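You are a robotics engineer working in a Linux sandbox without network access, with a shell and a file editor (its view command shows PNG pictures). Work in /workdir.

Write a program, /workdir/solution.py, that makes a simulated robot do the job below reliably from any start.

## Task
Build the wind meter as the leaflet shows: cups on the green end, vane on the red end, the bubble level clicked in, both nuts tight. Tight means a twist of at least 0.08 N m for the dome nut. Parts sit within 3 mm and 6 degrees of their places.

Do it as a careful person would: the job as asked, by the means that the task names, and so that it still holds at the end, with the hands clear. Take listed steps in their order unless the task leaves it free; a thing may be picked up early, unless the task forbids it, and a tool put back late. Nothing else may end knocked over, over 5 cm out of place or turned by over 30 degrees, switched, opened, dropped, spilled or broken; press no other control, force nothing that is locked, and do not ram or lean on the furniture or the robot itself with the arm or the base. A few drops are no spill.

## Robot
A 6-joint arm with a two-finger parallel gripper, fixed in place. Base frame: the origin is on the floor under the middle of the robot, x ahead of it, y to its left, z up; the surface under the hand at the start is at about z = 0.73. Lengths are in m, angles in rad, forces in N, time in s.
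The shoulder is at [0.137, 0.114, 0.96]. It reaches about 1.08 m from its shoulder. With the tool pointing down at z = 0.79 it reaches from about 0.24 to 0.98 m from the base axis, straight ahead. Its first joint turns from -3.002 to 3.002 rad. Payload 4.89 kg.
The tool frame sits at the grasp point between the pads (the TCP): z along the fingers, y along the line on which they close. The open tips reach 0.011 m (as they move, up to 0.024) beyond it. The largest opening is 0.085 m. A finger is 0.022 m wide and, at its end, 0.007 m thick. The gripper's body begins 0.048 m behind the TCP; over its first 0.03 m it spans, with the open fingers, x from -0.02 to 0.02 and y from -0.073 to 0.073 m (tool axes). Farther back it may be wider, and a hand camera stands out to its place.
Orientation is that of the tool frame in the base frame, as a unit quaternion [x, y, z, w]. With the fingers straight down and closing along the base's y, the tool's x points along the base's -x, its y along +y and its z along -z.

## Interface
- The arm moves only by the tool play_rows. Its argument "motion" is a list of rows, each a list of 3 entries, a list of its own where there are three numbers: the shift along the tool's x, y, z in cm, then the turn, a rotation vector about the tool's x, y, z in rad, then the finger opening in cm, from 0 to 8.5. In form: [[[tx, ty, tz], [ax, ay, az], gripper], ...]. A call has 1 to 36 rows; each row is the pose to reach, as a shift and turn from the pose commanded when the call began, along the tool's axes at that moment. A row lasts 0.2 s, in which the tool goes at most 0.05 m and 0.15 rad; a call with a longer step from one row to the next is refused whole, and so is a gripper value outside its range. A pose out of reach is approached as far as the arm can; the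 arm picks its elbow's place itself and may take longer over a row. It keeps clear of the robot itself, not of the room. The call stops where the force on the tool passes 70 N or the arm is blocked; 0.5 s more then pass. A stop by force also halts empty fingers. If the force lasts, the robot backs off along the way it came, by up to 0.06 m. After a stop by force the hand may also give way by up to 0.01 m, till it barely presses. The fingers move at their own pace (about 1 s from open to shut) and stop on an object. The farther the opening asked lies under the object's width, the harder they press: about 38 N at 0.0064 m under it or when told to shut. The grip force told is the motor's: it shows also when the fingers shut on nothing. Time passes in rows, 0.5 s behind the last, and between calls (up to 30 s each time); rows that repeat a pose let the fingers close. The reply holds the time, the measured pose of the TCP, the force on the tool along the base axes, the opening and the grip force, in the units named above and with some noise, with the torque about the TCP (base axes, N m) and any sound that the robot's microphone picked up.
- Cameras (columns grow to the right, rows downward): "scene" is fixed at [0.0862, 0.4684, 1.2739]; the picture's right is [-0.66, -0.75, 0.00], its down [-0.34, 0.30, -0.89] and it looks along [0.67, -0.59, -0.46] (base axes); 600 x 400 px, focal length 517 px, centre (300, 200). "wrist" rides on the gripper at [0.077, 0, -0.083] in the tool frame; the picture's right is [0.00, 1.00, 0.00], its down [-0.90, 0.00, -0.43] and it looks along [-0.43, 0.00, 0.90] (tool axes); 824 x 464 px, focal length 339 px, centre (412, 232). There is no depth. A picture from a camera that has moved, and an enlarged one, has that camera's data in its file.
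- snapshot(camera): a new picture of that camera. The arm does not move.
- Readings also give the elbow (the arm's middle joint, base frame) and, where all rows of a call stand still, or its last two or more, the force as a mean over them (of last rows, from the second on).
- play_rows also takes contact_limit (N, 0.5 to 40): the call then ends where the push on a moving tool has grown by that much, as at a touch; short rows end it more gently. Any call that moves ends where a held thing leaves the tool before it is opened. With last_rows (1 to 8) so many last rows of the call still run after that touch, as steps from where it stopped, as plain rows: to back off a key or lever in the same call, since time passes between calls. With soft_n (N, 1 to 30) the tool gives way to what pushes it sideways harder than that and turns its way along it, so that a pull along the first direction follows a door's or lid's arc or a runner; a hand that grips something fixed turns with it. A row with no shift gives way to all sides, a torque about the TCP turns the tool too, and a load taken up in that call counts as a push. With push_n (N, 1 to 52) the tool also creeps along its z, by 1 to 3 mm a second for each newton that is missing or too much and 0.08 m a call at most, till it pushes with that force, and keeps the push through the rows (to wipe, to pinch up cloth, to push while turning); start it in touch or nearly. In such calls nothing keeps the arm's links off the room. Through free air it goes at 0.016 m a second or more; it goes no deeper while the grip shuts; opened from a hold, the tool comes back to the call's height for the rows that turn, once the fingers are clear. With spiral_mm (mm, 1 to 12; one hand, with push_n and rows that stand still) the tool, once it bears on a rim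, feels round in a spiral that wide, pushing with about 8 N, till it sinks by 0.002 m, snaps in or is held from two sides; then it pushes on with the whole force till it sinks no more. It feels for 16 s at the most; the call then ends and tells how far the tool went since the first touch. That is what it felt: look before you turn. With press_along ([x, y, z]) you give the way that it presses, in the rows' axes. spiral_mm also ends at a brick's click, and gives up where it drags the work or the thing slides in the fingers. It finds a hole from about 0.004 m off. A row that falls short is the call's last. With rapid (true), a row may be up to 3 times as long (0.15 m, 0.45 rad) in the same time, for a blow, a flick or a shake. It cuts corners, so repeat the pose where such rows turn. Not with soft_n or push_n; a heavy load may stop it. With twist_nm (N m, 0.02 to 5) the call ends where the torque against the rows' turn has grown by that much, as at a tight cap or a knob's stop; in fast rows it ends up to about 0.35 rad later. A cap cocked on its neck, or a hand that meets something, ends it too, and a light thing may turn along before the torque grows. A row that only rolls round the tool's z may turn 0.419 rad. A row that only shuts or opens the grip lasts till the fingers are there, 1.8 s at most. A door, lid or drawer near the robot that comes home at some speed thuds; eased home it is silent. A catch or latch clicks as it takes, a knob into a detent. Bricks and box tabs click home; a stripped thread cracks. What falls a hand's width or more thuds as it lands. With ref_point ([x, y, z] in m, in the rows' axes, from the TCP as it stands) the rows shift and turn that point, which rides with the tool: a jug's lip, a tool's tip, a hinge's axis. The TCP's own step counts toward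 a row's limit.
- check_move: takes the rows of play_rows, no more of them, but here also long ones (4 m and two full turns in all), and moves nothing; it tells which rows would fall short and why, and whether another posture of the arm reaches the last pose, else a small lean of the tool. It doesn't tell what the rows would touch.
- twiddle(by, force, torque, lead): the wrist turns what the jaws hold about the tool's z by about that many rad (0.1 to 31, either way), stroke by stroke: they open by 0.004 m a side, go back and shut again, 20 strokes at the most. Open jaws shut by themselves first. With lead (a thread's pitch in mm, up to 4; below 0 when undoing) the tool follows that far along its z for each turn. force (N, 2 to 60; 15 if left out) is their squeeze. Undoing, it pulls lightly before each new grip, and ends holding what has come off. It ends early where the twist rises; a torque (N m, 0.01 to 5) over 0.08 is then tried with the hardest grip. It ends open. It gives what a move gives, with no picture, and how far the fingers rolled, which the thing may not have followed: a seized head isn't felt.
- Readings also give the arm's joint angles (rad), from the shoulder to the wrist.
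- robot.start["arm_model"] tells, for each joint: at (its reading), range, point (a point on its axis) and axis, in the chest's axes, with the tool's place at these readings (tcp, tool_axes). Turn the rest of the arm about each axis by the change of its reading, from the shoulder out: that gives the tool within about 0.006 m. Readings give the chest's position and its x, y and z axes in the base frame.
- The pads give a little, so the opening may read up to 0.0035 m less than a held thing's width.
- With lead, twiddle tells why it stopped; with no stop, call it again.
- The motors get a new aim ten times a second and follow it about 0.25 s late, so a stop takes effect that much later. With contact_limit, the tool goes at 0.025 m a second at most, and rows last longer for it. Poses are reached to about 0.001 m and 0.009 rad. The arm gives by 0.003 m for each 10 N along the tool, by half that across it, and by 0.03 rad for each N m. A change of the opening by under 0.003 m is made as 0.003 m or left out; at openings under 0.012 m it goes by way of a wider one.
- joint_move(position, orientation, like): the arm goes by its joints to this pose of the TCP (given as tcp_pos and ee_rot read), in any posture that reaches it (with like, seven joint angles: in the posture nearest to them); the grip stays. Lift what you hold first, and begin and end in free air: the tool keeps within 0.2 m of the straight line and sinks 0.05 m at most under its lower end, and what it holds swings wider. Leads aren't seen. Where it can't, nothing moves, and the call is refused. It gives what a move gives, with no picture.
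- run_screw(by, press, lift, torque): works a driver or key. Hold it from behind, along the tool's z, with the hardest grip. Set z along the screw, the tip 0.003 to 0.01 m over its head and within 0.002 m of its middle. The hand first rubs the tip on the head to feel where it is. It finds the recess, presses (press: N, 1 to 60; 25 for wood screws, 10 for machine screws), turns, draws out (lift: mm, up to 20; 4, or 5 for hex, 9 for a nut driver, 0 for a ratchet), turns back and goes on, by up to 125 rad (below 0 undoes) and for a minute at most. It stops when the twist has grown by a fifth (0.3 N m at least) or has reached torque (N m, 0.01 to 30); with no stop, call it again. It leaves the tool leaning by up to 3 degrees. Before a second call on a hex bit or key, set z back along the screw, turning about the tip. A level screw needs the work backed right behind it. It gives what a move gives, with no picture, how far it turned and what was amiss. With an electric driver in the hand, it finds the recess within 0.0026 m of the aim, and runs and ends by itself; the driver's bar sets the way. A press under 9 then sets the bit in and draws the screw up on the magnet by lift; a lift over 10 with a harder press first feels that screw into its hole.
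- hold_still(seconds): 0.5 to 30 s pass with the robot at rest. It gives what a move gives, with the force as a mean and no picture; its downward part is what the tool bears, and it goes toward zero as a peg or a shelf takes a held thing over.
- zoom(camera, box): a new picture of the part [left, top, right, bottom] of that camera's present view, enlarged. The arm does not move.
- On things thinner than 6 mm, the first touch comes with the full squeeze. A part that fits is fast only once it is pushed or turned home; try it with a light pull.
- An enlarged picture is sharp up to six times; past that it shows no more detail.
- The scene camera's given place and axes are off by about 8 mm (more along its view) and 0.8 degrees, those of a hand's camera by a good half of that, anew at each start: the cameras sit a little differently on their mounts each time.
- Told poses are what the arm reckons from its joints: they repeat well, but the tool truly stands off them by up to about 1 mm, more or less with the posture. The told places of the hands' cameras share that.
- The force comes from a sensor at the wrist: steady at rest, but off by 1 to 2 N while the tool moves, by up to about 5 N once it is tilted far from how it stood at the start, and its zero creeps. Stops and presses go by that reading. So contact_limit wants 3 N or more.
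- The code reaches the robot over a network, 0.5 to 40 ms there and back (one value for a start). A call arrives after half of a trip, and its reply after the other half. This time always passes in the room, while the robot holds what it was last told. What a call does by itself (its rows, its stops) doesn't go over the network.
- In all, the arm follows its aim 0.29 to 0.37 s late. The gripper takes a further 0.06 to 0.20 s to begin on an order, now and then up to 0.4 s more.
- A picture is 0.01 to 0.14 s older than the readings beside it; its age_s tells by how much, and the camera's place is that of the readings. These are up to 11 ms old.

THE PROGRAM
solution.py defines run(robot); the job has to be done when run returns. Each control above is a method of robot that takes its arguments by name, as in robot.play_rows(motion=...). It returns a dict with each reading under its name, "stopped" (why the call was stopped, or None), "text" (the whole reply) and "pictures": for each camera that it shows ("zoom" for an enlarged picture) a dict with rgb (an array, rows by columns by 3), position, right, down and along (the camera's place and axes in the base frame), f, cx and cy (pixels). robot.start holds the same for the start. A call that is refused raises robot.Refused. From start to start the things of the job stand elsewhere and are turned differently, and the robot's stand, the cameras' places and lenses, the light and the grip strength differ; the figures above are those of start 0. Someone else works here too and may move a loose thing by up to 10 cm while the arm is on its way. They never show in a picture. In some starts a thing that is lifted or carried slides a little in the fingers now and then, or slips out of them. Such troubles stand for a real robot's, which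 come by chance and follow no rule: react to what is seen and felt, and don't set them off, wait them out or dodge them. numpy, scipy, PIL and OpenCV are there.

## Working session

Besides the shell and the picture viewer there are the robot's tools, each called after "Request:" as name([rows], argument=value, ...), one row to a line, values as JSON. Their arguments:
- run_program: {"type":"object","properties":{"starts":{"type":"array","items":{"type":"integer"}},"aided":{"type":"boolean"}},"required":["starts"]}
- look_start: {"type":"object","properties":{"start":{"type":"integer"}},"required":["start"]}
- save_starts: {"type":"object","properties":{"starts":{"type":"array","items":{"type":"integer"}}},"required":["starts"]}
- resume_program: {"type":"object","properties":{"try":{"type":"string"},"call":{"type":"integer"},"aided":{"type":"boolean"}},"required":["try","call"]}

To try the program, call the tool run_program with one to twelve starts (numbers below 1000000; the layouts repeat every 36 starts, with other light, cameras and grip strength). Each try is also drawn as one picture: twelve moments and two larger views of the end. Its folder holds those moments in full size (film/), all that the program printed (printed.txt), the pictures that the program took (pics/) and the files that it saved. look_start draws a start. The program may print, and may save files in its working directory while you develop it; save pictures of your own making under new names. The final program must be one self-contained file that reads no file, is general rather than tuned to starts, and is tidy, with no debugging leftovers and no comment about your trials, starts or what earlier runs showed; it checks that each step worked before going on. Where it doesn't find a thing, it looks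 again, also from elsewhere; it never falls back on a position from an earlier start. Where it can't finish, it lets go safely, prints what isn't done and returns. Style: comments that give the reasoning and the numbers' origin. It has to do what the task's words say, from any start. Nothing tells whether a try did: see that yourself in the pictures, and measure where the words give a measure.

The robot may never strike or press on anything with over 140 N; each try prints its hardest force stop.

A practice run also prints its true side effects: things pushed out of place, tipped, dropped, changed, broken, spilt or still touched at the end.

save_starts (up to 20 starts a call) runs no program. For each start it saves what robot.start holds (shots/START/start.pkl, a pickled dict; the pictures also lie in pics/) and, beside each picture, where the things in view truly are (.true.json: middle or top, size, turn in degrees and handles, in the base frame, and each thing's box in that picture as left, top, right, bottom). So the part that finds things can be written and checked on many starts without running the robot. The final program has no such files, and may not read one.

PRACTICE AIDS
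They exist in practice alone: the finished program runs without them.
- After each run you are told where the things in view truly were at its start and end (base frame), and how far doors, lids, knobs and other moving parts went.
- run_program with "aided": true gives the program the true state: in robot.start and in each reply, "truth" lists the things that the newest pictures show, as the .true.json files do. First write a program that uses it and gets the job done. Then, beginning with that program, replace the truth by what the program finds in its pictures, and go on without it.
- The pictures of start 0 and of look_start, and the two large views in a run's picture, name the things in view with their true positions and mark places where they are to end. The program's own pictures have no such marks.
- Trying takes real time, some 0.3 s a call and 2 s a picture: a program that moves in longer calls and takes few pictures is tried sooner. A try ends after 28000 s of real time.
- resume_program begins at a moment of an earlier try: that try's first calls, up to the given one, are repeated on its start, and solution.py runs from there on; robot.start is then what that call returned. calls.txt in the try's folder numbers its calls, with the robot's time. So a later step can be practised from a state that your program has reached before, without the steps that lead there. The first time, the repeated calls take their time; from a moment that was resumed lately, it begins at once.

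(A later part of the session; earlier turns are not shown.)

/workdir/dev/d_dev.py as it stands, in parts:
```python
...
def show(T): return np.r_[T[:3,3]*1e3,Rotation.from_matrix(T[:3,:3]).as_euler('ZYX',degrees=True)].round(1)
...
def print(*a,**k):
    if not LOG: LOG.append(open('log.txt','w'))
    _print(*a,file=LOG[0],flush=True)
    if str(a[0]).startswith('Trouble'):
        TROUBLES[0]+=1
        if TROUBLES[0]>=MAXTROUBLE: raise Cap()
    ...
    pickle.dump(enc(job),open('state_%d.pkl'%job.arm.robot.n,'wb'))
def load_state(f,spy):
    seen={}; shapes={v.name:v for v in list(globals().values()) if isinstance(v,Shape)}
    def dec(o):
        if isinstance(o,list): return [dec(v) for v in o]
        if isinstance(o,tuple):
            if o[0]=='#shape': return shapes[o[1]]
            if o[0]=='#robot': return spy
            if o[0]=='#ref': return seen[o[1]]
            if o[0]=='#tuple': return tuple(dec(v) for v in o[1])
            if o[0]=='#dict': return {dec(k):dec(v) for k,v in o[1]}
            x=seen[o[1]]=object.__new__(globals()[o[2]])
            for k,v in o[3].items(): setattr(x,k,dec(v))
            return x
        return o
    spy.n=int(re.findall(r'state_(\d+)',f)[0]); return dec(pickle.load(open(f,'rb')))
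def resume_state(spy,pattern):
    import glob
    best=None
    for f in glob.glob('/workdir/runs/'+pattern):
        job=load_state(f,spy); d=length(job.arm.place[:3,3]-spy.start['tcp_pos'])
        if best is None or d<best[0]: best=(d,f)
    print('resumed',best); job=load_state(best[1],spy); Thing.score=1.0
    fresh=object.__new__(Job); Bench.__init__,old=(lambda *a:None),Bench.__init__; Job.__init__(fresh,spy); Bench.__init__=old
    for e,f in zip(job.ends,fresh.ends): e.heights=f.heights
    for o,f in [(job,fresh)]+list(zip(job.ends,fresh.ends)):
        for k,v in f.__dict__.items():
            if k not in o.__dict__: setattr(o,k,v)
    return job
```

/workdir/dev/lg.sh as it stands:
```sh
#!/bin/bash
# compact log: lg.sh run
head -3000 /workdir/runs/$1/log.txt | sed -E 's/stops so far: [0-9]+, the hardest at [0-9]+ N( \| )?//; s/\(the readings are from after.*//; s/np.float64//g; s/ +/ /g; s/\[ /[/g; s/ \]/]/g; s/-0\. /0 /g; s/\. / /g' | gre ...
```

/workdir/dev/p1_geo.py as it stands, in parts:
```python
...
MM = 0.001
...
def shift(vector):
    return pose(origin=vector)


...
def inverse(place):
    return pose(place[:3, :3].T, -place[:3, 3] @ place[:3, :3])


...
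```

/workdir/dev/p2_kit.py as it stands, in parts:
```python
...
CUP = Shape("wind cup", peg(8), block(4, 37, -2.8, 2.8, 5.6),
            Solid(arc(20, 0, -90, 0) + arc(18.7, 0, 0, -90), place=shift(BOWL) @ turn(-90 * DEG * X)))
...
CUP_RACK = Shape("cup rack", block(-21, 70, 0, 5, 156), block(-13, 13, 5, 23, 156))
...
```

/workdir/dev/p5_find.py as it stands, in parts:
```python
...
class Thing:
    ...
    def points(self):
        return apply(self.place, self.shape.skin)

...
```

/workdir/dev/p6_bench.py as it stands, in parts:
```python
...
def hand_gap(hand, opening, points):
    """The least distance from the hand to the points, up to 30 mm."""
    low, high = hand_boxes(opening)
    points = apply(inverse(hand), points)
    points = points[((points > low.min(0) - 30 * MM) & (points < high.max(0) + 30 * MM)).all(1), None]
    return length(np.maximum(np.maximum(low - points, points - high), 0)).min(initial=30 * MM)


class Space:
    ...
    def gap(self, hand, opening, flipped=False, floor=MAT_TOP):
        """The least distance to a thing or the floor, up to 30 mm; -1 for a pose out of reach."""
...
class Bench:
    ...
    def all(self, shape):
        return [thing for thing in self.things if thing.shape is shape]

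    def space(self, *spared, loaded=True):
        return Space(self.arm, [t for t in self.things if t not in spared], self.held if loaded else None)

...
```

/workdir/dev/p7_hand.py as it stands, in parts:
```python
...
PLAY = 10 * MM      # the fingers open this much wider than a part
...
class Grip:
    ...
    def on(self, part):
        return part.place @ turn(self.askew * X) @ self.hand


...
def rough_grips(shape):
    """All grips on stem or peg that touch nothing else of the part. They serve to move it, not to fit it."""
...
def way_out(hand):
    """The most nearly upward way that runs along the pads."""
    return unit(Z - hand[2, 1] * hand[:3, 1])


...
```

```bash
cd /workdir/dev; ./lg.sh 025_start8 190 | head -260
```

```text
resumed ((0.000342423152560855), '/workdir/runs/022_start8/state_150.pkl')
## 7 press the green end's bearing on call 150 t 0 wall 0
 seen ball bearing 0.91 [703.9 106.6 748.8 0.1 0 -0.] moved [-0.5 0.8 -0.2 0 0 -0.]
 grip 9.5 [0 0 24.2 180 0 180.] 8
 took 18.8 [0.52 -0.4 0.16] [-0.1 0.1 -0.5 0.1 0.1 -0.2]
 gripped 0.9 [-0.1 0.3 0 0 0 0.]
 tip 0.95 [853.8 59.4 873.5] moved [-0.37 0.09 0.03]
 in hand 0.96 [0 0 0 0 0 -0.] 0.96 [0 0 0 0 -0.1 -0.] 18.8
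 [166 play_rows] stopped in row 6: CONTACT
 push 0.5 [-1.21 0.53 3.77] [0.07 -0.25] 0.0188 ['[-0.06, -0.04, 0.01]']
 push 0.3 [-2.08 1.04 8.85] [0.27 -0.05] 0.0188 ['[-0.03, 0.0, 0.01]']
 push -0.3 [-1.51 2.62 12.5] [0.27 -0.15] 0.0188 ['[-0.01, 0.02, 0.01]']
 eased -0.1 [-0.08 0.52 1.04] [0.27 -0.35] 0.0188
 bearing 0.89 [0.2 -0.5 36.7 0 0 0.]
 seen vane hub 0.7 [641.3 -172.6 737.6 -132.5 0 0.] moved [0 0 -0.4 0.1 0 0.]
 grip 9.5 [0 0 40.9 -75 0 180.] 1
 took 14.5 [-0.1 0.65 2.11] [-0.1 0.1 0 0.2 0.1 0.]
 gripped 0.65 [-0.3 -0.1 0 -2.8 0 -0.]
 tip 0.97 [854.2 59.2 873.5] moved [0.45 -0.18 0.01]
 in hand 0.61 [0 -0.1 0 0 -0.2 -0.] 0.72 [0 -0.1 -0.2 0 -2 0.] 14.5
 [191 play_rows] stopped in row 7: CONTACT
 lowered [-0.1 -0.2 -0.1 -0.2 0.3 0.2] [-0.1 0.1 1.]
 stroke False 6.000000000000001 [-0.1 0.19 5.44]
 push 1.1 [0.1 0.38 4.37] [0.09 0.54] 0.0145 ['[0.1, 0.03, 0.0]']
 push 1.0 [0.39 1.65 9.43] [-0.01 0.54] 0.0145 ['[0.07, 0.02, 0.01]']
 push 0.9 [-0.03 2.05 13.] [-0.01 0.74] 0.0145 ['[0.1, 0.06, 0.0]']
 push 0.7 [0.54 3.58 16.76] [-0.11 0.64] 0.0145 ['[0.24, 0.04, 0.0]']
 push 0.3 [-0.63 6.95 21.19] [0.49 0.54] 0.0145 ['[0.13, 0.08, -0.03]']
 push -0.9 [-0.15 7.73 23.82] [0.49 0.44] 0.0145 ['[0.28, 0.02, 0.0]']
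 push -2.7 [1.11 8.01 24.98] [0.49 0.64] 0.0145 ['[0.26, 0.01, 0.01]']
 push -5.8 [0.79 8.38 24.22] [0.49 -0.06] 0.0145 ['[0.19, -0.03, 0.02]']
 eased -5.6 [1.52 -0.54 1.71] [-0.01 -0.36] 0.0145
 stroke False 6.000000000000001 [0.1 -0.27 -1.78]
 push 1.9 [-0.86 -0.2 5.92] [-0.01 -0.06] 0.0145 ['[-0.11, -0.11, 0.03]']
 push 1.7 [-1.19 0.33 9.45] [0.19 0.34] 0.0145 ['[-0.08, -0.1, 0.04]']
 push 1.6 [-0.93 2.17 13.29] [0.29 0.54] 0.0145 ['[0.06, -0.1, 0.03]']
 push 0.9 [-0.38 4.42 18.11] [0.39 1.04] 0.0145 ['[0.12, -0.08, 0.03]']
 push 0.8 [-0.83 7.04 22.19] [0.59 0.54] 0.0145 ['[0.21, -0.06, 0.01]']
 push -0.2 [1.47 7.7 23.73] [0.39 1.04] 0.0145 ['[0.24, -0.1, 0.04]']
 push -0.9 [0.71 9.94 26.78] [0.69 1.14] 0.0145 ['[0.35, 0.02, 0.01]']
 push -1.6 [0.72 12.27 30.02] [0.89 1.54] 0.0145 ['[0.43, -0.03, 0.03]']
 push -7.3 [0.04 8.65 25.17] [0.49 -0.56] 0.0145 ['[0.34, -0.07, 0.01]']
 eased -7.0 [0.78 -2.83 1.64] [-0.01 -0.76] 0.0145
 stroke True 0.0 [0.01 -0.74 -10.77]
 push 20.0 [-0.62 0.16 6.45] [0.06 0.08] 0.0145 ['[-0.12, 0.04, 0.02]']
 push 19.0 [-0.56 0.65 10.28] [0.06 0.58] 0.0145 ['[-0.08, 0.11, 0.0]']
 push 18.7 [-0.14 2.58 13.7] [0.16 0.88] 0.0145 ['[0.0, 0.09, 0.0]']
 push 18.6 [0.41 4.45 17.07] [0.26 1.18] 0.0145 ['[0.1, 0.0, 0.02]']
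 push 18.3 [0.97 6.46 20.34] [0.16 1.28] 0.0145 ['[0.19, 0.02, 0.01]']
 push 17.2 [-0.14 8.8 25.39] [0.66 0.88] 0.0145 ['[0.17, 0.08, 0.0]']
 push 16.3 [0.99 9.46 26.59] [0.56 0.28] 0.0145 ['[0.25, -0.04, 0.01]']
 push 13.4 [0.49 9.53 26.74] [0.66 0.28] 0.0145 ['[0.14, -0.08, 0.01]']
 push 8.8 [1.64 8.92 27.07] [0.26 -0.42] 0.0145 ['[0.08, -0.02, 0.03]']
 push 6.6 [1.26 9.68 27.34] [0.66 -0.32] 0.0145 ['[0.05, 0.01, 0.01]']
 push 4.3 [0.63 9.8 27.6] [0.56 -0.12] 0.0145 ['[0.08, -0.08, 0.01]']
 push 2.0 [0.84 10.14 28.18] [0.86 -0.42] 0.0145 ['[0.05, -0.01, 0.01]']
 push -0.2 [0.73 9.65 27.88] [0.86 -1.32] 0.0145 ['[0.21, -0.1, 0.01]']
 push -1.5 [0.25 11.02 31.19] [1.26 -0.22] 0.0145 ['[0.05, 0.1, 0.0]']
 push -1.5 [1.1 12.83 34.79] [1.26 -0.52] 0.0145 ['[0.12, 0.05, 0.01]']
 push -1.8 [1.01 14.44 39.25] [1.56 -0.12] 0.0145 ['[0.01, 0.15, -0.02]']
 push -1.7 [2.44 16.79 43.93] [1.46 -0.62] 0.0145 ['[0.16, 0.19, -0.03]']
 eased -0.4 [1.88 -2.53 4.61] [0.06 -0.82] 0.0145
 eased -0.3 [0.51 -0.66 4.54] [0.06 -0.92] 0.0145
 tip 0.98 [854.7 58.2 873.5] moved [0.32 -0.25 0.01]
 bearing 0.73 [-0.3 0 0.7 0 0 0.]
## 8 press the red end's bearing on call 240 t 430.1 wall 277
 in hand 0.53 [0 0 0.1 0 0.1 -0.] 0.54 [-0.1 0 0.2 0 0.4 -0.] 13.9
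 [244 play_rows] stopped in row 11: CONTACT
 seen ball bearing 0.92 [704.4 -253.8 748.5 0.1 0 0.] moved [-0.3 0.1 -0.5 0 0 0.]
 grip 9.5 [0 0 24.2 150 0 -180.] 9
 took 18.8 [-0.12 0.37 0.75] [0.6 0 0.2 0.1 0 0.]
 gripped 0.9 [0.3 0.2 0 0 0 -0.]
 tip 0.98 [816.8 -168.9 851.5] moved [-1.85 -0.94 0.02]
 in hand 0.96 [0 0 0 0 -0.1 -0.] 0.96 [0 0 0 0 -0.4 -0.] 18.8
 [263 play_rows] stopped in row 7: CONTACT
 push 0.2 [-1.09 0.49 5.57] [0.39 -0.24] 0.0188 ['[0.03, -0.01, 0.01]']
 push -0.3 [-2.06 0.45 8.9] [0.19 -0.44] 0.0188 ['[0.02, -0.06, 0.02]']
 push -0.7 [-1.81 -1.35 12.7] [0.29 -0.34] 0.0188 ['[-0.08, -0.11, 0.03]']
 eased -0.5 [-0.06 0 1.55] [0.39 -0.24] 0.0188
 bearing 0.93 [0.2 0 36.2 0 0 0.]
 seen cup hub 0.78 [646.3 220.1 738 -26.3 0 -0.] moved [-0.1 -0.5 -0.1 0.1 0 -0.]
 grip 9.5 [0 0 40.9 -150 0 180.] 5
 took 14.5 [-0.21 0.15 0.5] [0.4 -0.5 -0.6 -0.1 0.1 -0.1]
 gripped 0.58 [0.4 0 -0.2 0.1 0 0.]
 tip 0.96 [817 -169.2 851.5] moved [0.23 -0.26 -0.03]
 in hand 0.59 [0 0 0.2 0 -0.1 0.] 0.63 [-0.1 0 0.2 0 -0.3 0.] 14.5
 [288 play_rows] stopped in row 8: CONTACT
 lowered [0.1 -0.2 -0.2 0.1 -0.1 -0.1] [0 0.9 0.3]
 stroke False 6.000000000000001 [-0.07 -0.2 4.77]
 push 1.1 [-0.33 1.16 4.28] [0.08 -0.46] 0.0145 ['[-0.18, 0.13, 0.01]']
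 push 0.9 [-0.95 1.53 8.9] [0.28 -0.76] 0.0145 ['[-0.14, 0.09, 0.0]']
 push 0.7 [-0.55 -0.37 12.51] [0.58 -0.86] 0.0145 ['[-0.23, 0.09, -0.02]']
 push -0.1 [-1.36 -1.85 14.61] [1.38 -0.56] 0.0139 ['[-0.23, 0.04, -0.01]']
 push -2.0 [-0.49 -3.18 16.46] [0.98 -0.66] 0.0139 ['[-0.31, 0.09, 0.01]']
 push -5.0 [-0.08 -3.45 16.5] [0.68 -0.66] 0.0139 ['[-0.31, 0.11, 0.02]']
 eased -3.9 [1.96 1.31 3.02] [0.48 0.04] 0.0139
 stroke False 6.000000000000001 [0.58 0.06 -0.39]
 push 2.0 [0.03 1.57 5.55] [0.58 -0.06] 0.0139 ['[-0.11, 0.15, 0.02]']
 push 1.4 [-0.49 0.42 10.41] [0.68 -0.76] 0.0139 ['[-0.13, 0.19, 0.05]']
 push 1.0 [-0.18 -1.65 13.9] [0.68 -1.26] 0.0139 ['[-0.23, 0.17, 0.02]']
 push 0.0 [0.51 -3.44 16.78] [0.68 -1.16] 0.0139 ['[-0.27, 0.13, 0.01]']
 push -2.3 [0.03 -4.63 17.74] [0.68 -0.16] 0.0139 ['[-0.26, 0.16, 0.03]']
 push -5.1 [-0.82 -5.02 18.12] [0.88 -0.26] 0.0139 ['[-0.25, 0.13, 0.03]']
 eased -4.6 [2.9 0.58 3.24] [0.88 0.54] 0.0139
 stroke True 0.0 [0.9 0.58 -7.09]
 push 23.9 [1.58 0.31 6.05] [0.48 -0.09] 0.0139 ['[-0.1, -0.1, -0.01]']
 push 23.5 [-1.23 -0.19 11.04] [0.68 -0.89] 0.0139 ['[-0.03, 0.03, 0.03]']
 push 22.6 [-1.11 -1.98 14.23] [0.78 -1.59] 0.0139 ['[-0.2, -0.02, -0.01]']
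 push 22.5 [-1.22 -3.69 16.81] [0.68 -0.79] 0.0139 ['[-0.26, -0.01, 0.0]']
 push 20.7 [-0.63 -4.89 18.8] [0.98 -1.09] 0.0139 ['[-0.38, 0.04, 0.01]']
 push 14.9 [-1.12 -4.99 18.52] [1.28 -0.29] 0.0139 ['[-0.27, 0.08, 0.0]']
 push 10.4 [-1.02 -4.35 18.36] [1.58 -0.59] 0.0139 ['[-0.37, 0.13, 0.01]']
 push 7.6 [0.5 -5.46 19.03] [1.18 -0.09] 0.0139 ['[-0.26, 0.02, 0.01]']
 push 5.1 [-0.51 -5.07 18.44] [1.38 -0.19] 0.0139 ['[-0.16, 0.02, 0.01]']
 push 2.6 [-0.54 -5.26 18.25] [1.28 -0.19] 0.0139 ['[-0.25, 0.13, 0.02]']
 push 0.7 [-0.34 -5 19.32] [1.28 -0.49] 0.0139 ['[-0.36, 0.12, 0.02]']
 push -1.1 [1.04 -6.4 19.6] [0.88 -0.29] 0.0139 ['[-0.25, 0.12, 0.02]']
 push -2.2 [-0.91 -7.55 23.11] [1.28 -0.99] 0.0139 ['[-0.23, 0.1, 0.04]']
 push -2.4 [-1.44 -9.69 27.66] [1.68 -0.99] 0.0139 ['[-0.22, 0.17, 0.04]']
 push -2.5 [-1.33 -11.92 31.49] [2.18 -0.79] 0.0139 ['[-0.15, 0.19, 0.05]']
 push -2.5 [-1.03 -14.19 35.1] [2.38 -0.49] 0.0139 ['[-0.18, 0.19, 0.03]']
 push -3.0 [-1.65 -15.89 39.29] [2.48 -0.89] 0.0139 ['[-0.12, 0.2, 0.03]']
 eased -1.1 [2.12 2.08 6.97] [0.48 0.51] 0.0139
 tip 0.96 [817.5 -168.1 851.5] moved [-0.14 0.61 0.01]
 bearing 0.8 [0 0.1 0.7 0 0 -0.]
## 9 put the cup hub on call 331 t 553.7 wall 589
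 tip 0.9 [852.1 59.4 873.5] moved [-2.56 1.23 0.02]
 in hand 0.51 [0 0.1 -1 0 0.1 0.] 0.56 [-0.1 0.1 -1 0 0 0.] 13.9
 [339 play_rows] stopped in row 9: CONTACT
 lowered [-0.2 0.2 0.1 -0.1 0 -0.] [0.9 0 1.4]
## 10 put the vane hub on call 341 t 569.6 wall 604
 seen vane hub 0.72 [681.9 -165.3 738 -136.4 0.1 0.] moved [-0.4 0.2 0.3 -1.3 0 0.]
 grip 9.7 [0 0 25.2 -105 0 180.] 0
 took 41.9 [-0.38 0.64 0.81] [0.4 -0.4 -0.3 -0.2 -0.1 -0.]
 gripped 0.66 [-0.2 -0.5 0 -0.1 0 -0.]
 tip 0.96 [817.5 -168 851.5] moved [0 0.16 0.02]
 in hand 0.64 [0 0 0 0 0.2 0.] 0.62 [0 0 0 0 0.5 0.] 41.9
 [358 play_rows] stopped in row 11: CONTACT
 lowered [-0.1 -0.3 21.8 0 0.1 0.3] [0.4 1.3 1.2]
 rub -0.1 [0.1 1.3 5.]
 rub -1.9 [-0.3 1.2 0.3]
 [363 play_rows] stopped in row 7: CONTACT
 lowered [0 -0.1 0.9 0 0.1 0.1] [0.9 0.9 1.]
## 11 plug the first cup in call 365 t 608.5 wall 654
 seen wind cup 0.6 [844.6 141.7 765.2 90.3 0.8 2.] moved [-0.1 0.9 2.2 0.4 -4.5 -1.1]
 grip 3.8 [27 0 23.2 180 -12 180.] 12
 took 5.9 [0 0.16 1.34] [-0.6 -0.2 0 0.1 0.3 0.1]
 rotor 0.68 [851.6 59.2 842.7 -28.9 0 0.] moved [-0.3 -0.4 0.3 6.6 0 0.]
 in hand 0.68 [0 0.2 0 0 0 0.] 0.66 [-0.1 0.2 -4.8 0 -12.6 0.] 5.9
 [383 play_rows] stopped in row 19: CONTACT
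 lowered [-0.2 -0.1 0.5 0 -0.1 0.] [-0.7 0.7 0.5]
 seen wind cup 0.78 [863.9 52.7 861.7 -26.4 5.6 3.5] moved [0.5 0.2 0.3 2.5 5.6 3.5]
 sits [0.5 -0.4 0.3 0 5.6 3.5]
## 12 plug the second cup in call 389 t 653.8 wall 702
 seen wind cup 0.81 [762.5 115.1 750.4 101.5 -5.1 42.2] moved [1 -0.2 0.6 2.7 -1.7 13.6]
 seen wind cup 0.73 [846.5 304.6 742.3 -40.1 -12.6 89.9] moved [0.4 -0.4 -0.3 15.1 0.8 -23.6]
 grip 4.4 [27 21 0 168 0 -90.] 12
 took 5.9 [-0.11 0.75 0.95] [0.2 0.1 0.4 0.1 0 0.1]
 rotor 0.6 [851.6 58.9 843.4 -27.2 0 0.] moved [0.1 -0.3 0.9 -0.8 0 0.]
 in hand 0.78 [0 0.3 0.1 0 0.1 -0.] 0.81 [0 0.3 0.3 0 0.4 -0.] 5.9
 [415 play_rows] stopped in row 19: CONTACT
 lowered [0.4 0.1 0 0 0.2 -0.] [2.2 4.8 4.7]
 seen wind cup 0.78 [851.5 73.4 862 93.4 4.3 3.7] moved [1.1 -0.6 0.6 0.6 4.3 3.7]
 sits [1.1 -0.8 0.6 0 4.3 3.7]
## 13 plug the third cup in call 424 t 727.3 wall 765
 seen wind cup 0.8 [762.5 115.1 750.4 101.6 -5.2 42.1] moved [0 0 0 0.1 0 -0.2]
 drag [749.1 169.1 796.3 30 0 180.] [714.5 189.1 796.3 30 0 180.]
 [432 play_rows] stopped in row 26: CONTACT
 drag touch [0.9 0 26.8 0 0.1 -0.] [0.5 0.1 1.6]
 again 5 of 5 []
 seen wind cup 0.45 [797.2 149.7 755.4 147.6 0.3 -91.9] moved [4.4 -11.7 0.1 1.5 0.8 7.6]
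 drag [750 179.8 796.1 30 0 180.] [715.3 199.8 796.1 30 0 180.]
 drag touch [0.9 0.5 18.7 -0.1 0 -0.1] [0.4 0.9 1.3]
 again 5 of 5 []
 seen wind cup 0.34 [798.3 159.8 759.7 154.9 8.6 -87.8] moved [8.3 -19.6 -0.5 9.9 -0.3 11.2]
Trouble: the wind cup is not where it was
 again 5 of 5 []
 seen wind cup 0.36 [797.7 160.1 759.3 154 10.4 -85.5] moved [8.5 -18.9 -0.1 11.4 0.3 12.6]
Trouble: the wind cup is not where it was
 again 5 of 5 []
 seen wind cup 0.29 [798 156 748.9 151.2 0.2 -81.3] moved [14.2 -10.3 9.3 1.3 5.8 14.2]
Trouble: the wind cup is not where it was
 again 5 of 5 []
 seen wind cup 0.37 [799.5 159.6 761.7 154.7 11.9 -96.4] moved [1.8 -15.8 -0.9 10.1 -0.3 -4.5]
Trouble: the wind cup is not where it was
 again 5 of 5 []
 seen wind cup 0.3 [797.7 158.3 755.6 153.8 6.5 -79.] moved [12.2 -17.2 5 7 2.1 16.]
Trouble: the wind cup is not where it was
```

```bash
cd /workdir/dev; grep -n -A1 "seen wind cup" ../runs/025_start8/log.txt | grep tile | tail -9; cat mont.py; ls ../runs/025_start8/pics | tail -70 | tr '\n' ' '
```

```text
191-      tile 35 seen
201-      tile 38 seen
205-      tile 39 seen
211-      tile 40 seen
216-      tile 41 seen
220-      tile 42 seen
224-      tile 43 seen
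228-      tile 44 seen
232-      tile 45 seen
import sys,glob
from PIL import Image
# usage: mont.py out cols scale crop files...
out,cols,sc,crop=sys.argv[1],int(sys.argv[2]),float(sys.argv[3]),int(sys.argv[4]); fs=sys.argv[5:]
ims=[]
from PIL import ImageDraw
for f in fs:
    im=Image.open(f).convert('RGB')
    if 'film' not in f and 'scene' not in f and im.size==(824,464): im=im.rotate(180)
    if crop: w,h=im.size; im=im.crop(((w-crop)//2,0,(w+crop)//2,h))
    im=im.resize((int(im.size[0]*sc),int(im.size[1]*sc)),Image.LANCZOS)
    ImageDraw.Draw(im).text((2,2),f.split('/')[-1][:-4],fill=(255,0,255))
    ims.append(im)
w=max(i.size[0] for i in ims);h=max(i.size[1] for i in ims)
W=Image.new('RGB',(w*cols,h*((len(ims)+cols-1)//cols)))
for i,im in enumerate(ims): W.paste(im,((i%cols)*w,(i//cols)*h))
W.save(out)
515_zoom.json 515_zoom.png 518_zoom.json 518_zoom.png 520_zoom.json 520_zoom.png 522_zoom.json 522_zoom.png 524_zoom.json 524_zoom.png 526_zoom.json 526_zoom.png 528_zoom.json 528_zoom.png 530_zoom.json 530_zoom.png 532_zoom.json 532_zoom.png 535_zoom.json 535_zoom.png 537_zoom.json 537_zoom.png 539_zoom.json 539_zoom.png 541_zoom.json 541_zoom.png 543_zoom.json 543_zoom.png 545_zoom.json 545_zoom.png 547_zoom.json 547_zoom.png 549_zoom.json 549_zoom.png 552_zoom.json 552_zoom.png 554_zoom.json 554_zoom.png 556_zoom.json 556_zoom.png 558_zoom.json 558_zoom.png 560_zoom.json 560_zoom.png 562_zoom.json 562_zoom.png 564_zoom.json 564_zoom.png 566_zoom.json 566_zoom.png 569_zoom.json 569_zoom.png 571_zoom.json 571_zoom.png 573_zoom.json 573_zoom.png 575_zoom.json 575_zoom.png 577_zoom.json 577_zoom.png 579_zoom.json 579_zoom.png 581_zoom.json 581_zoom.png 583_zoom.json 583_zoom.png 585_zoom.json 585_zoom.png 588_zoom.json 588_zoom.png 
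```

```bash
cd /workdir/dev; R=../runs/025_start8; python mont.py /tmp/m.png 4 1 0 $R/t040_0.jpg $R/t040_1.jpg $R/t041_0.jpg $R/t041_1.jpg $R/t042_0.jpg $R/t042_1.jpg $R/t044_0.jpg $R/t044_1.jpg; ls $R/film | head -20
```

```text
00_306s.png
01_340s.png
02_401s.png
03_446s.png
04_496s.png
05_552s.png
06_646s.png
07_718s.png
08_822s.png
09_916s.png
10_1075s.png
11_1134s.png
```

View /tmp/m.png

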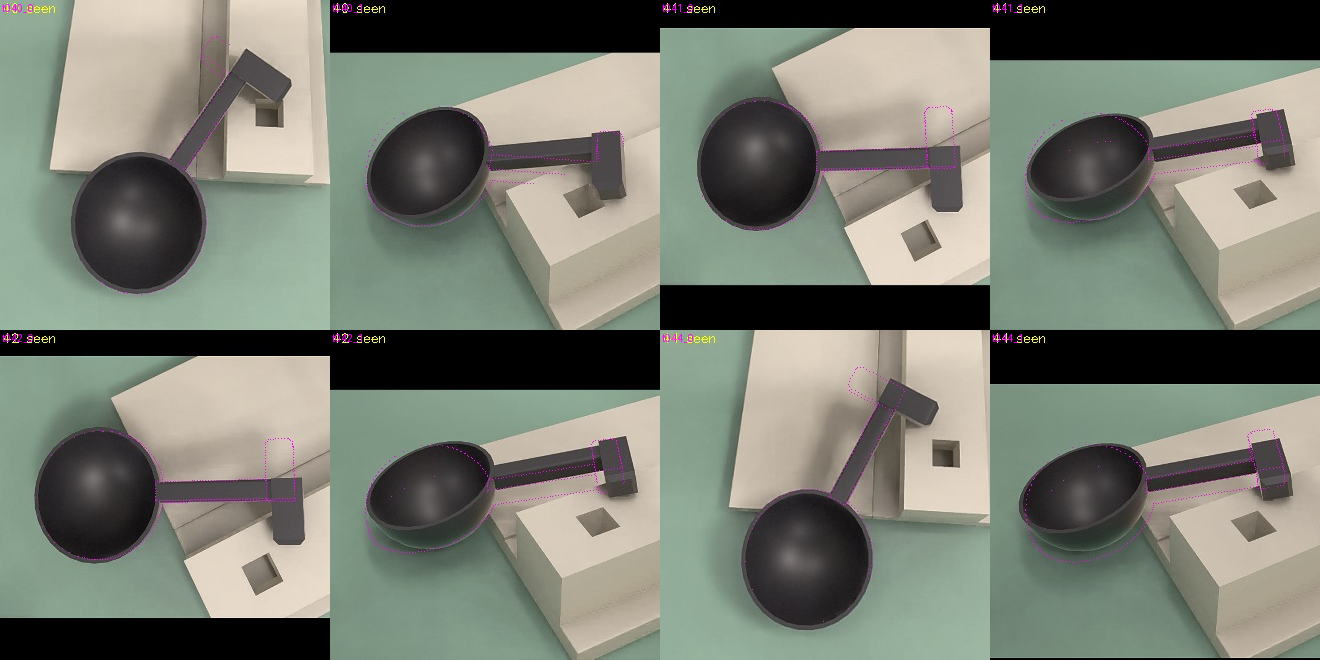

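```bash
cd /workdir/dev; R=../runs/025_start8; sed -n 198,212p $R/log.txt | cut -c1-150; python mont.py /tmp/m.png 4 1 0 $R/t039_0.jpg $R/t039_1.jpg $R/t033_0.jpg $R/t033_1.jpg $R/t034_0.jpg $R/t034_1.jpg; cat t16.py t17.py | head -80
```

```text
      [415 play_rows] stopped in row 19: CONTACT
   lowered [ 0.4  0.1 -0.   0.   0.2 -0. ] [2.2 4.8 4.7]
   seen wind cup 0.78 [851.5  73.4 862.   93.4   4.3   3.7] moved [ 1.1 -0.6  0.6  0.6  4.3  3.7]
      tile 38 seen
   sits [ 1.1 -0.8  0.6  0.   4.3  3.7]
## 13 plug the third cup in call 424 t 727.3 wall 765
   seen wind cup 0.8 [762.5 115.1 750.4 101.6  -5.2  42.1] moved [-0.  -0.  -0.   0.1 -0.  -0.2]
      tile 39 seen
   drag [749.1 169.1 796.3  30.    0.  180. ] [714.5 189.1 796.3  30.    0.  180. ]
      [432 play_rows] stopped in row 26: CONTACT
   drag touch [ 0.9 -0.  26.8 -0.   0.1 -0. ] [0.5 0.1 1.6]
   again 5 of 5 []
   seen wind cup 0.45 [797.2 149.7 755.4 147.6   0.3 -91.9] moved [  4.4 -11.7   0.1   1.5   0.8   7.6]
      tile 40 seen
   drag [750.  179.8 796.1  30.    0.  180. ] [715.3 199.8 796.1  30.    0.  180. ]
exec(open('/workdir/dev/t15.py').read().split("for n in [int")[0])
import builtins; P=builtins.print
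tiles=[]
for n in [int(a) for a in sys.argv[1:] if a[0]!='-']:
    rb=Fake(n); job=Job(rb); rb.arm=job.arm; cor,job.mat,things=pickle.load(open(f'/tmp/k{n}.pkl','rb'))
    job.things=[Thing(SH[a],b) for a,b in things]; vs=overview(n)
    for v in vs: v.camera=v.told@cor
    job.things=[t for t in job.things if t.shape in FIXTURES or t.shape in PEGGED]
    for c in job.all(CUP):
        here=job.space(c,loaded=False); floor=c.points[:,2].min(); out=[]
        for g in stem_grips(CUP):
            h=g.on(c)
            if h[2,2]>-.6: continue
            gaps=[here.gap(shift(k*way_out(h))@h,g.width+PLAY,False,floor) for k in (.0015,.015,.045)]
            out.append((min(min(gaps),hand_gap(h,g.width+7*MM,c.points))*1e3,g.cost,hand_gap(h,g.width+7*MM,c.points)*1e3,np.array(gaps)*1e3))
        ok=[o for o in out if o[0]>.5]
        P(n,show(c.place),'feasible',len(ok),'of',len(out),'cheapest',sorted(ok or out,key=lambda o:o[1])[0])
    c=job.all(CUP_RACK)[0]; v=min(vs,key=lambda v:unit(c.middle-v.eye)[2])
    tiles.append(draw(v,[(t.shape,t.place) for t in job.all(CUP)+[c] if length(t.middle-c.middle)<.13],size=380))
grid(tiles,5,'/tmp/m.png')
exec(open('/workdir/dev/t15.py').read().split("for n in [int")[0])
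import builtins; P=builtins.print
G=rough_grips(CUP); P(len(G))
for n in [int(a) for a in sys.argv[1:] if a[0]!='-']:
    rb=Fake(n); job=Job(rb); rb.arm=job.arm; cor,job.mat,things=pickle.load(open(f'/tmp/k{n}.pkl','rb'))
    job.things=[Thing(SH[a],b) for a,b in things]
    job.things=[t for t in job.things if t.shape in FIXTURES or t.shape in PEGGED]
    rack=job.all(CUP_RACK)[0]
    for c in job.all(CUP):
        if job.holders(c): continue
        here=job.space(c,loaded=False); floor=c.points[:,2].min(); out=[]
        for play in (10,6,4):
          out=[]
          for g in G:
            h=g.on(c)
            if h[2,2]>-.6: continue
            gaps=[here.gap(shift(k*way_out(h))@h,g.width+play*MM,False,floor) for k in (.0015,.015,.045)]
            out.append((min(min(gaps),hand_gap(h,g.width+(play-3)*MM,c.points))*1e3,g.cost))
          ok=[o for o in out if o[0]>.5]
          P(n,show(inverse(rack.place)@c.place),'floor %.1f'%(floor*1e3),play,'feasible',len(ok),'of',len(out),'best',np.array(max(out)))
```

View /tmp/m.png

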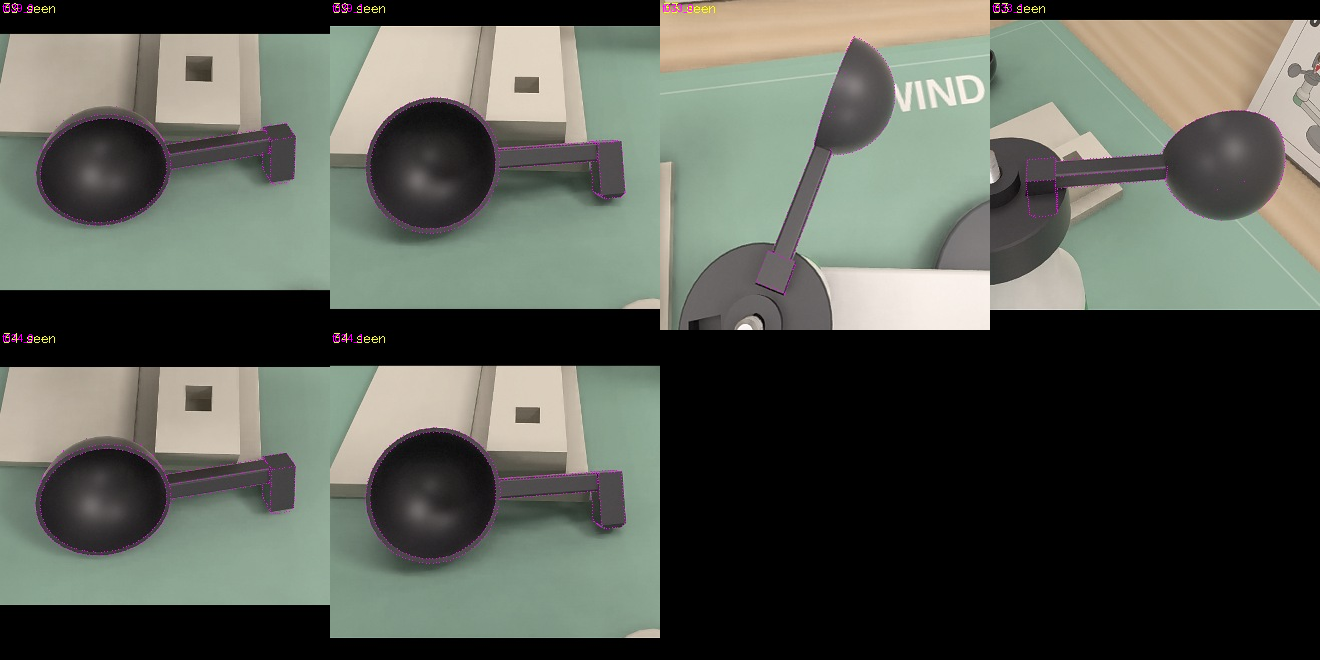

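```bash
cd /workdir/dev; cat t15.py; cat tl.py | head -40
```

```text
"""offline smoke test of the planning: perfect robot, stubbed vision"""
exec(open('/workdir/dev/tl.py').read())
import re,traceback,builtins
VERB='-v' in sys.argv
def print(*a,**k):
    if VERB or str(a[0]).startswith(('==','Trouble','   bring','   turned','!!','   lay','   drag [')): builtins.print(*[x for x in a],**k)
def tile(*a,**k): pass
def dump_held(*a): pass
def locate(views,shape,place,*a,**k): return place,.9
def fit(views,shape,place,*a,**k): return place,.9
search=fit
def rate_places(views,shape,places,*a,**k):
    r=np.zeros(len(places)); r[len(places)//2 if shape is not NUT else 7]=1; return r
class Fake:
    class Refused(Exception): pass
    def __init__(s,n):
        s.start=start_of(n); s.P=pose(Rotation.from_quat(s.start['ee_rot']).as_matrix(),s.start['tcp_pos']); s.flip=False; s.w=.085; s.cmd=.085; s.n=0; s.t=0; s.pics=0
        s.mount=inverse(s.P)@told_camera(s.start['pictures']['wrist']); s.j=np.array(s.start['joint angles']); s.tw=0
    def reply(s,**k):
        s.n+=1
        return dict(dict(tcp_pos=s.P[:3,3].copy(),ee_rot=Rotation.from_matrix(s.P[:3,:3]).as_quat(),ft_force=[0,0,0],grip_width=s.w,text='snap',stopped=None),**{'joint angles':s.j},**k)
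    def setp(s,P):
        s.P=P; j=s.arm.solve(P,s.flip)
        if j is None: print('!! out of reach',show(P),s.flip)
        else:
            if np.abs(j-s.j[s.arm.real]).max()>1 and not s.jump: print('!! joint jump',j,s.j[s.arm.real])
            s.j=s.j.copy(); s.j[s.arm.real]=j
        s.jump=False
    jump=False
    def play_rows(s,motion,**k):
        P0=s.P; last=SAME; assert len(motion)<=36
        for t,a,g in motion:
            M=pose(turn(a)[:3,:3],np.array(t)/100); d=inverse(last)@M; last=M
            assert length(d[:3,3])<=.05 and length(turn_vector(d))<=.15,show(d); assert 0<=g<=8.5
            s.setp(P0@M); s.t+=.2
        g/=100; s.t+=.6
        if abs(g-s.cmd)>1e-6:
            s.w=max(g+.007,.006)-(.001 if g==0 else 0) if g<s.cmd and length(last[:3,3])<1e-6 else g; s.cmd=g
        return s.reply()
    def zoom(s,camera,box):
        C=s.P@s.mount; s.pics+=1; s.n+=1
        return dict(pictures=dict(zoom=dict(rgb=np.zeros((20,30,3),np.uint8),position=C[:3,3],right=C[:3,0],down=C[:3,1],along=C[:3,2],f=339,cx=15,cy=10)))
    def joint_move(s,position,orientation,like):
        s.flip=like[s.arm.real[4]]<0; s.jump=True; s.setp(pose(Rotation.from_quat(orientation).as_matrix(),position)); return s.reply()
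    def twiddle(s,**k):
        s.tw+=1; s.w=s.cmd=.032; return s.reply(**{'fingers rolled':19,'stopped':None if s.tw%2 else 'twist'})
for n in [int(a) for a in sys.argv[1:] if a[0]!='-']:
    rb=Fake(n); job=Job(rb); rb.arm=job.arm; cor,job.mat,things=pickle.load(open(f'/tmp/k{n}.pkl','rb'))
    job.things=[Thing(SH[a],b) for a,b in things]
    job.things += [Thing(BEARING_STAND, raised(t.place, -ORIGIN_HEIGHT[BEARING])) for t in job.all(BEARING)]
    for t in job.things:
        if t.shape in PEGGED and job.holders(t): t.place=shift([*t.place[:2,3],.7645])@turn(heading(t.place[:3,0])*Z)
    for end in job.ends: end.tip = apply(job.cross_arm.place @ end.offset, end.top * Z)
    job.survey_again=lambda s=0: job.overview(s)
    def drag(part,job=job):
        Hands.drag_clear(job,part); part.place=shift((job.arm.place[:3,3]-apply(part.place,BOWL))*(1,1,0))@part.place
    job.drag_clear=drag
    job.lower=lambda seat,*a,job=job: job.arm.move(job.hand_for(seat))
    def bh(end,job=job,st={}):
        Job.bearing_height(job,end); st[id(end)]=st.get(id(end),0)+1; return [.036,.003,0][min(st[id(end)],3)-1]
    job.bearing_height=bh
    job.overview(); t0=time.time(); print('==',n,[round(np.degrees(np.arctan2(t.place[2,1],t.place[2,2]))) for t in job.all(CUP)])
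    try:
        for st in job.steps()[1:]:
            t1=time.time(); job.attempt(*st[1:]); print('#',st[0],rb.n,round(rb.t),round(time.time()-t1,1))
            if time.time()-t1>15: print('!! slow',st[0],round(time.time()-t1))
        job.withdraw()
    except Exception: print('!!',st[0],traceback.format_exc()[-700:])
    print('== calls',rb.n,'pics',rb.pics,'t',round(rb.t),'cpu',round(time.time()-t0))
import glob,json,pickle,time,sys,os
from PIL import Image
for f in sorted(glob.glob("/workdir/dev/p[1-8]*.py")): exec(compile(open(f).read(),f,'exec'))
np.set_printoptions(precision=4, suppress=True, linewidth=200)
def load(f):
    d=json.load(open(f[:-4]+'.json')); d={k:(np.array(v) if isinstance(v,list) else v) for k,v in d.items()}
    d['rgb']=np.array(Image.open(f).convert('RGB')); return d
COR0=shift(np.array([-2.9213,-0.7908,-0.7435])*MM)@turn(np.array([-13.6588,3.9999,10.2507])*MM)
def zooms(run): return sorted(glob.glob(f'/workdir/runs/{run}/pics/*zoom.png'))
def draw(v,items,crop=True,size=400,gamma=.7):
    im=(255*(v.rgb/255.)**gamma).astype(np.uint8).copy(); allp=[]
    for sh,T in items:
        uv=v.project(apply(T,v.outline(sh,T,900)[0])); allp.append(uv)
    uv=np.concatenate(allp)
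    if len(uv)==0: return np.zeros((size,size,3),np.uint8)
    lo,hi=uv.min(0),uv.max(0); c=(lo+hi)/2; h=(hi-lo).max()/2*1.12+5; k=size/2/h
    M=np.array([[-k,0,size/2+k*c[0]],[0,-k,size/2+k*c[1]]]); im=cv2.warpAffine(im,M,(size,size),flags=cv2.INTER_CUBIC)
    for p in uv@M[:,:2].T+M[:,2]:
        x,y=np.round(p).astype(int)
        if 0<=x<size-1 and 0<=y<size-1: im[y:y+1+(size>380),x:x+1+(size>380)]=(255,0,255)
    return im
def sheet(rows,f='/workdir/pics/m.png'):
    R=[np.hstack([np.pad(i,((0,max(j.shape[0] for j in r)-i.shape[0]),(0,4),(0,0))) for i in r]) for r in rows]
    Image.fromarray(np.vstack([np.pad(r,((0,4),(0,max(j.shape[1] for j in R)-r.shape[1]),(0,0))) for r in R])).save(f)
def grid(tiles,n,f='/workdir/pics/m.png'): sheet([tiles[i:i+n] for i in range(0,len(tiles),n)],f)
def show(T): return np.r_[T[:3,3]*1e3,Rotation.from_matrix(T[:3,:3]).as_euler('ZYX',degrees=True)].round(2)
def sharp(vs,sh,T,sig=.2*MM):
    s=[]
    for v in vs:
        P,W=v.outline(sh,T,700)
        if len(P)<8: continue
        px=v.pixel_size(T[:3,3]); _,_,off,st=v.steps_across(apply(T,P),W@T[:3,:3].T,8)
        s.append((st**2/(st**2+FAINT**2)*np.exp(-.5*(off/max(.8,sig/px))**2)).max(1).mean())
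    return np.mean(s)
def tune(make,dims,sets,sl,steps=(.5,.25,.12)):
    dims=dict(dims); Ts=[T for vs,T in sets]
    def ev(d,refit):
        sh=make(**d); tot=0; out=[]
        for (vs,_),T in zip(sets,Ts):
            if refit: T,_=fit(vs,sh,T,sl,reach=.6*MM)
```

```bash
cd /workdir/dev; cat > st.py <<'EOF'
"""load a pickled job state offline"""
exec(open('/workdir/dev/tl.py').read())
import re,builtins
src=open('/workdir/dev/d_dev.py').read()
class Spy: pass
exec(src[src.index('def load_state'):src.index('def resume_state')])
def state(f):
    return load_state('/workdir/runs/'+f,Spy())
def tile(*a,**k): pass
np.set_printoptions(precision=2, suppress=True, linewidth=200)
EOF
cat > t19.py <<'EOF'
exec(open('/workdir/dev/st.py').read())
job=state('025_start8/state_424.pkl')
c=[t for t in job.loose if t.shape is CUP][0]; rack=job.all(CUP_RACK)[0]
print(show(c.place),show(rack.place),show(inverse(rack.place)@c.place))
for t in job.things: print(t.shape.name,show(t.place), round(cKDTree(t.points).query(c.points)[0].min()*1e3,1))
G=rough_grips(CUP); here=job.space(c,loaded=False); floor=c.points[:,2].min(); print('floor',floor)
out=[]
for g in G:
    h=g.on(c)
    if h[2,2]>-.6: continue
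    gaps=[here.gap(shift(k*way_out(h))@h,g.width+PLAY,False,floor) for k in (.0015,.015,.045)]
    own=hand_gap(h,g.width+7*MM,c.points)
    out.append((min(min(gaps),own)*1e3,g.width*1e3,g.cost,own*1e3,*np.array(gaps)*1e3,*show(h)))
out.sort(key=lambda o:-o[0])
for o in out[:8]: print(np.array(o))
print()
for o in [o for o in out if o[1]>7][:12]: print(np.array(o))
EOF
python t19.py
```

```text
[762.48 115.15 750.42 101.51  -5.07  42.24] [846.26 141.62 738.03  90.07   0.    -0.  ] [-26.37  83.82  12.39  11.44  -5.07  42.24]
leaflet [1022.94  -83.16  730.     -1.88    0.      0.  ] 261.8
cross arm [834.57 -54.54 738.   -98.54   0.     0.  ] 82.8
cup rack [846.26 141.62 738.03  90.07   0.    -0.  ] 3.8
vane rack [ 844.6  -288.45  738.08  -89.82    0.      0.  ] 379.0
dome nut [685.3  159.08 737.98   0.12  -0.    -0.  ] 39.2
wind cup [762.48 115.15 750.42 101.51  -5.07  42.24] 0.0
dome nut [643.53 -63.67 737.96   0.12  -0.    -0.  ] 192.1
vane pointer [ 882.27 -288.76  764.49  -89.61    0.     -0.  ] 412.3
vane tail [ 807.3  -288.45  764.5   -89.86   -0.     -0.  ] 397.0
bearing stand [ 704.72 -253.93  737.99    0.12   -0.     -0.  ] 351.9
bearing stand [704.38 105.8  737.99   0.12  -0.    -0.  ] 31.7
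bubble level [836.27 -54.31 789.52  30.     0.     0.  ] 174.3
speed sensor [851.45  59.66 788.93  60.     0.     0.  ] 93.7
direction sensor [ 816.88 -168.38  788.9     0.      0.      0.  ] 272.9
tall housing [851.45  59.66 788.93  15.     0.     0.  ] 88.8
short housing [ 816.88 -168.38  788.9    15.      0.      0.  ] 267.5
ball bearing [851.59  58.88 836.33   0.     0.     0.  ] 124.1
ball bearing [ 817.54 -167.96  814.3     0.      0.      0.  ] 281.0
cup hub [851.59  58.88 842.43 -26.58   0.     0.  ] 120.0
vane hub [ 817.54 -167.96  820.4   -98.64    0.      0.  ] 271.0
wind cup [863.58  52.88 861.43 -26.58   0.     0.  ] 146.0
wind cup [850.79  72.26 861.43  93.42   0.     0.  ] 112.1
floor 0.7368798708235709
[  0.     6.     2.48   1.6    0.     0.    21.87 741.23 132.13 768.16  80.56  13.67 130.63]
[  0.     6.     3.7    2.99   0.     9.44  30.   746.77 132.85 772.65  87.02  19.02 147.93]
[  0.     6.     4.92   2.6    0.     5.81  30.   753.34 133.95 775.27  95.08  22.21 166.26]
[   0.      6.      2.48    1.6     0.      0.     21.87  741.23  132.13  768.16  -99.44  -13.67 -130.63]
[   0.      6.      3.7     2.99    0.      9.44   30.    746.77  132.85  772.65  -92.98  -19.02 -147.93]
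[   0.      6.      4.92    2.6     0.      5.81   30.    753.34  133.95  775.27  -84.92  -22.21 -166.26]
[  0.     6.     2.69   2.99   0.     6.21  30.   747.81 138.3  769.48  78.44  30.67 144.3 ]
[  0.     6.     3.91   2.6    0.     2.49  30.   753.21 139.21 771.63  91.02  35.76 164.27]

[  -3.5     8.      2.5     1.26   -3.5     9.94   30.    738.61  109.46  759.49 -171.74   32.61  173.98]
[  -5.18    8.      1.5     1.26   -5.18    8.27   29.09  739.64  109.82  757.82 -171.74   32.61  173.98]
[  -6.92    8.      2.5     2.2    -6.92    6.53   29.1   735.14  109.23  754.2  -174.05   47.51  172.48]
[  -8.26    8.      1.5     2.2    -8.26    5.19   27.1   736.56  109.65  752.86 -174.05   47.51  172.48]
[-1000.       8.       1.5      2.2  -1000.   -1000.   -1000.     736.56   109.65   752.86     5.95   -47.51  -172.48]
[-1000.       8.       2.5      2.2  -1000.   -1000.   -1000.     735.14   109.23   754.2      5.95   -47.51  -172.48]
[-1000.       8.       1.5      1.26 -1000.   -1000.      29.09   739.64   109.82   757.82     8.26   -32.61  -173.98]
[-1000.       8.       2.5      1.26 -1000.   -1000.      30.     738.61   109.46   759.49     8.26   -32.61  -173.98]
```

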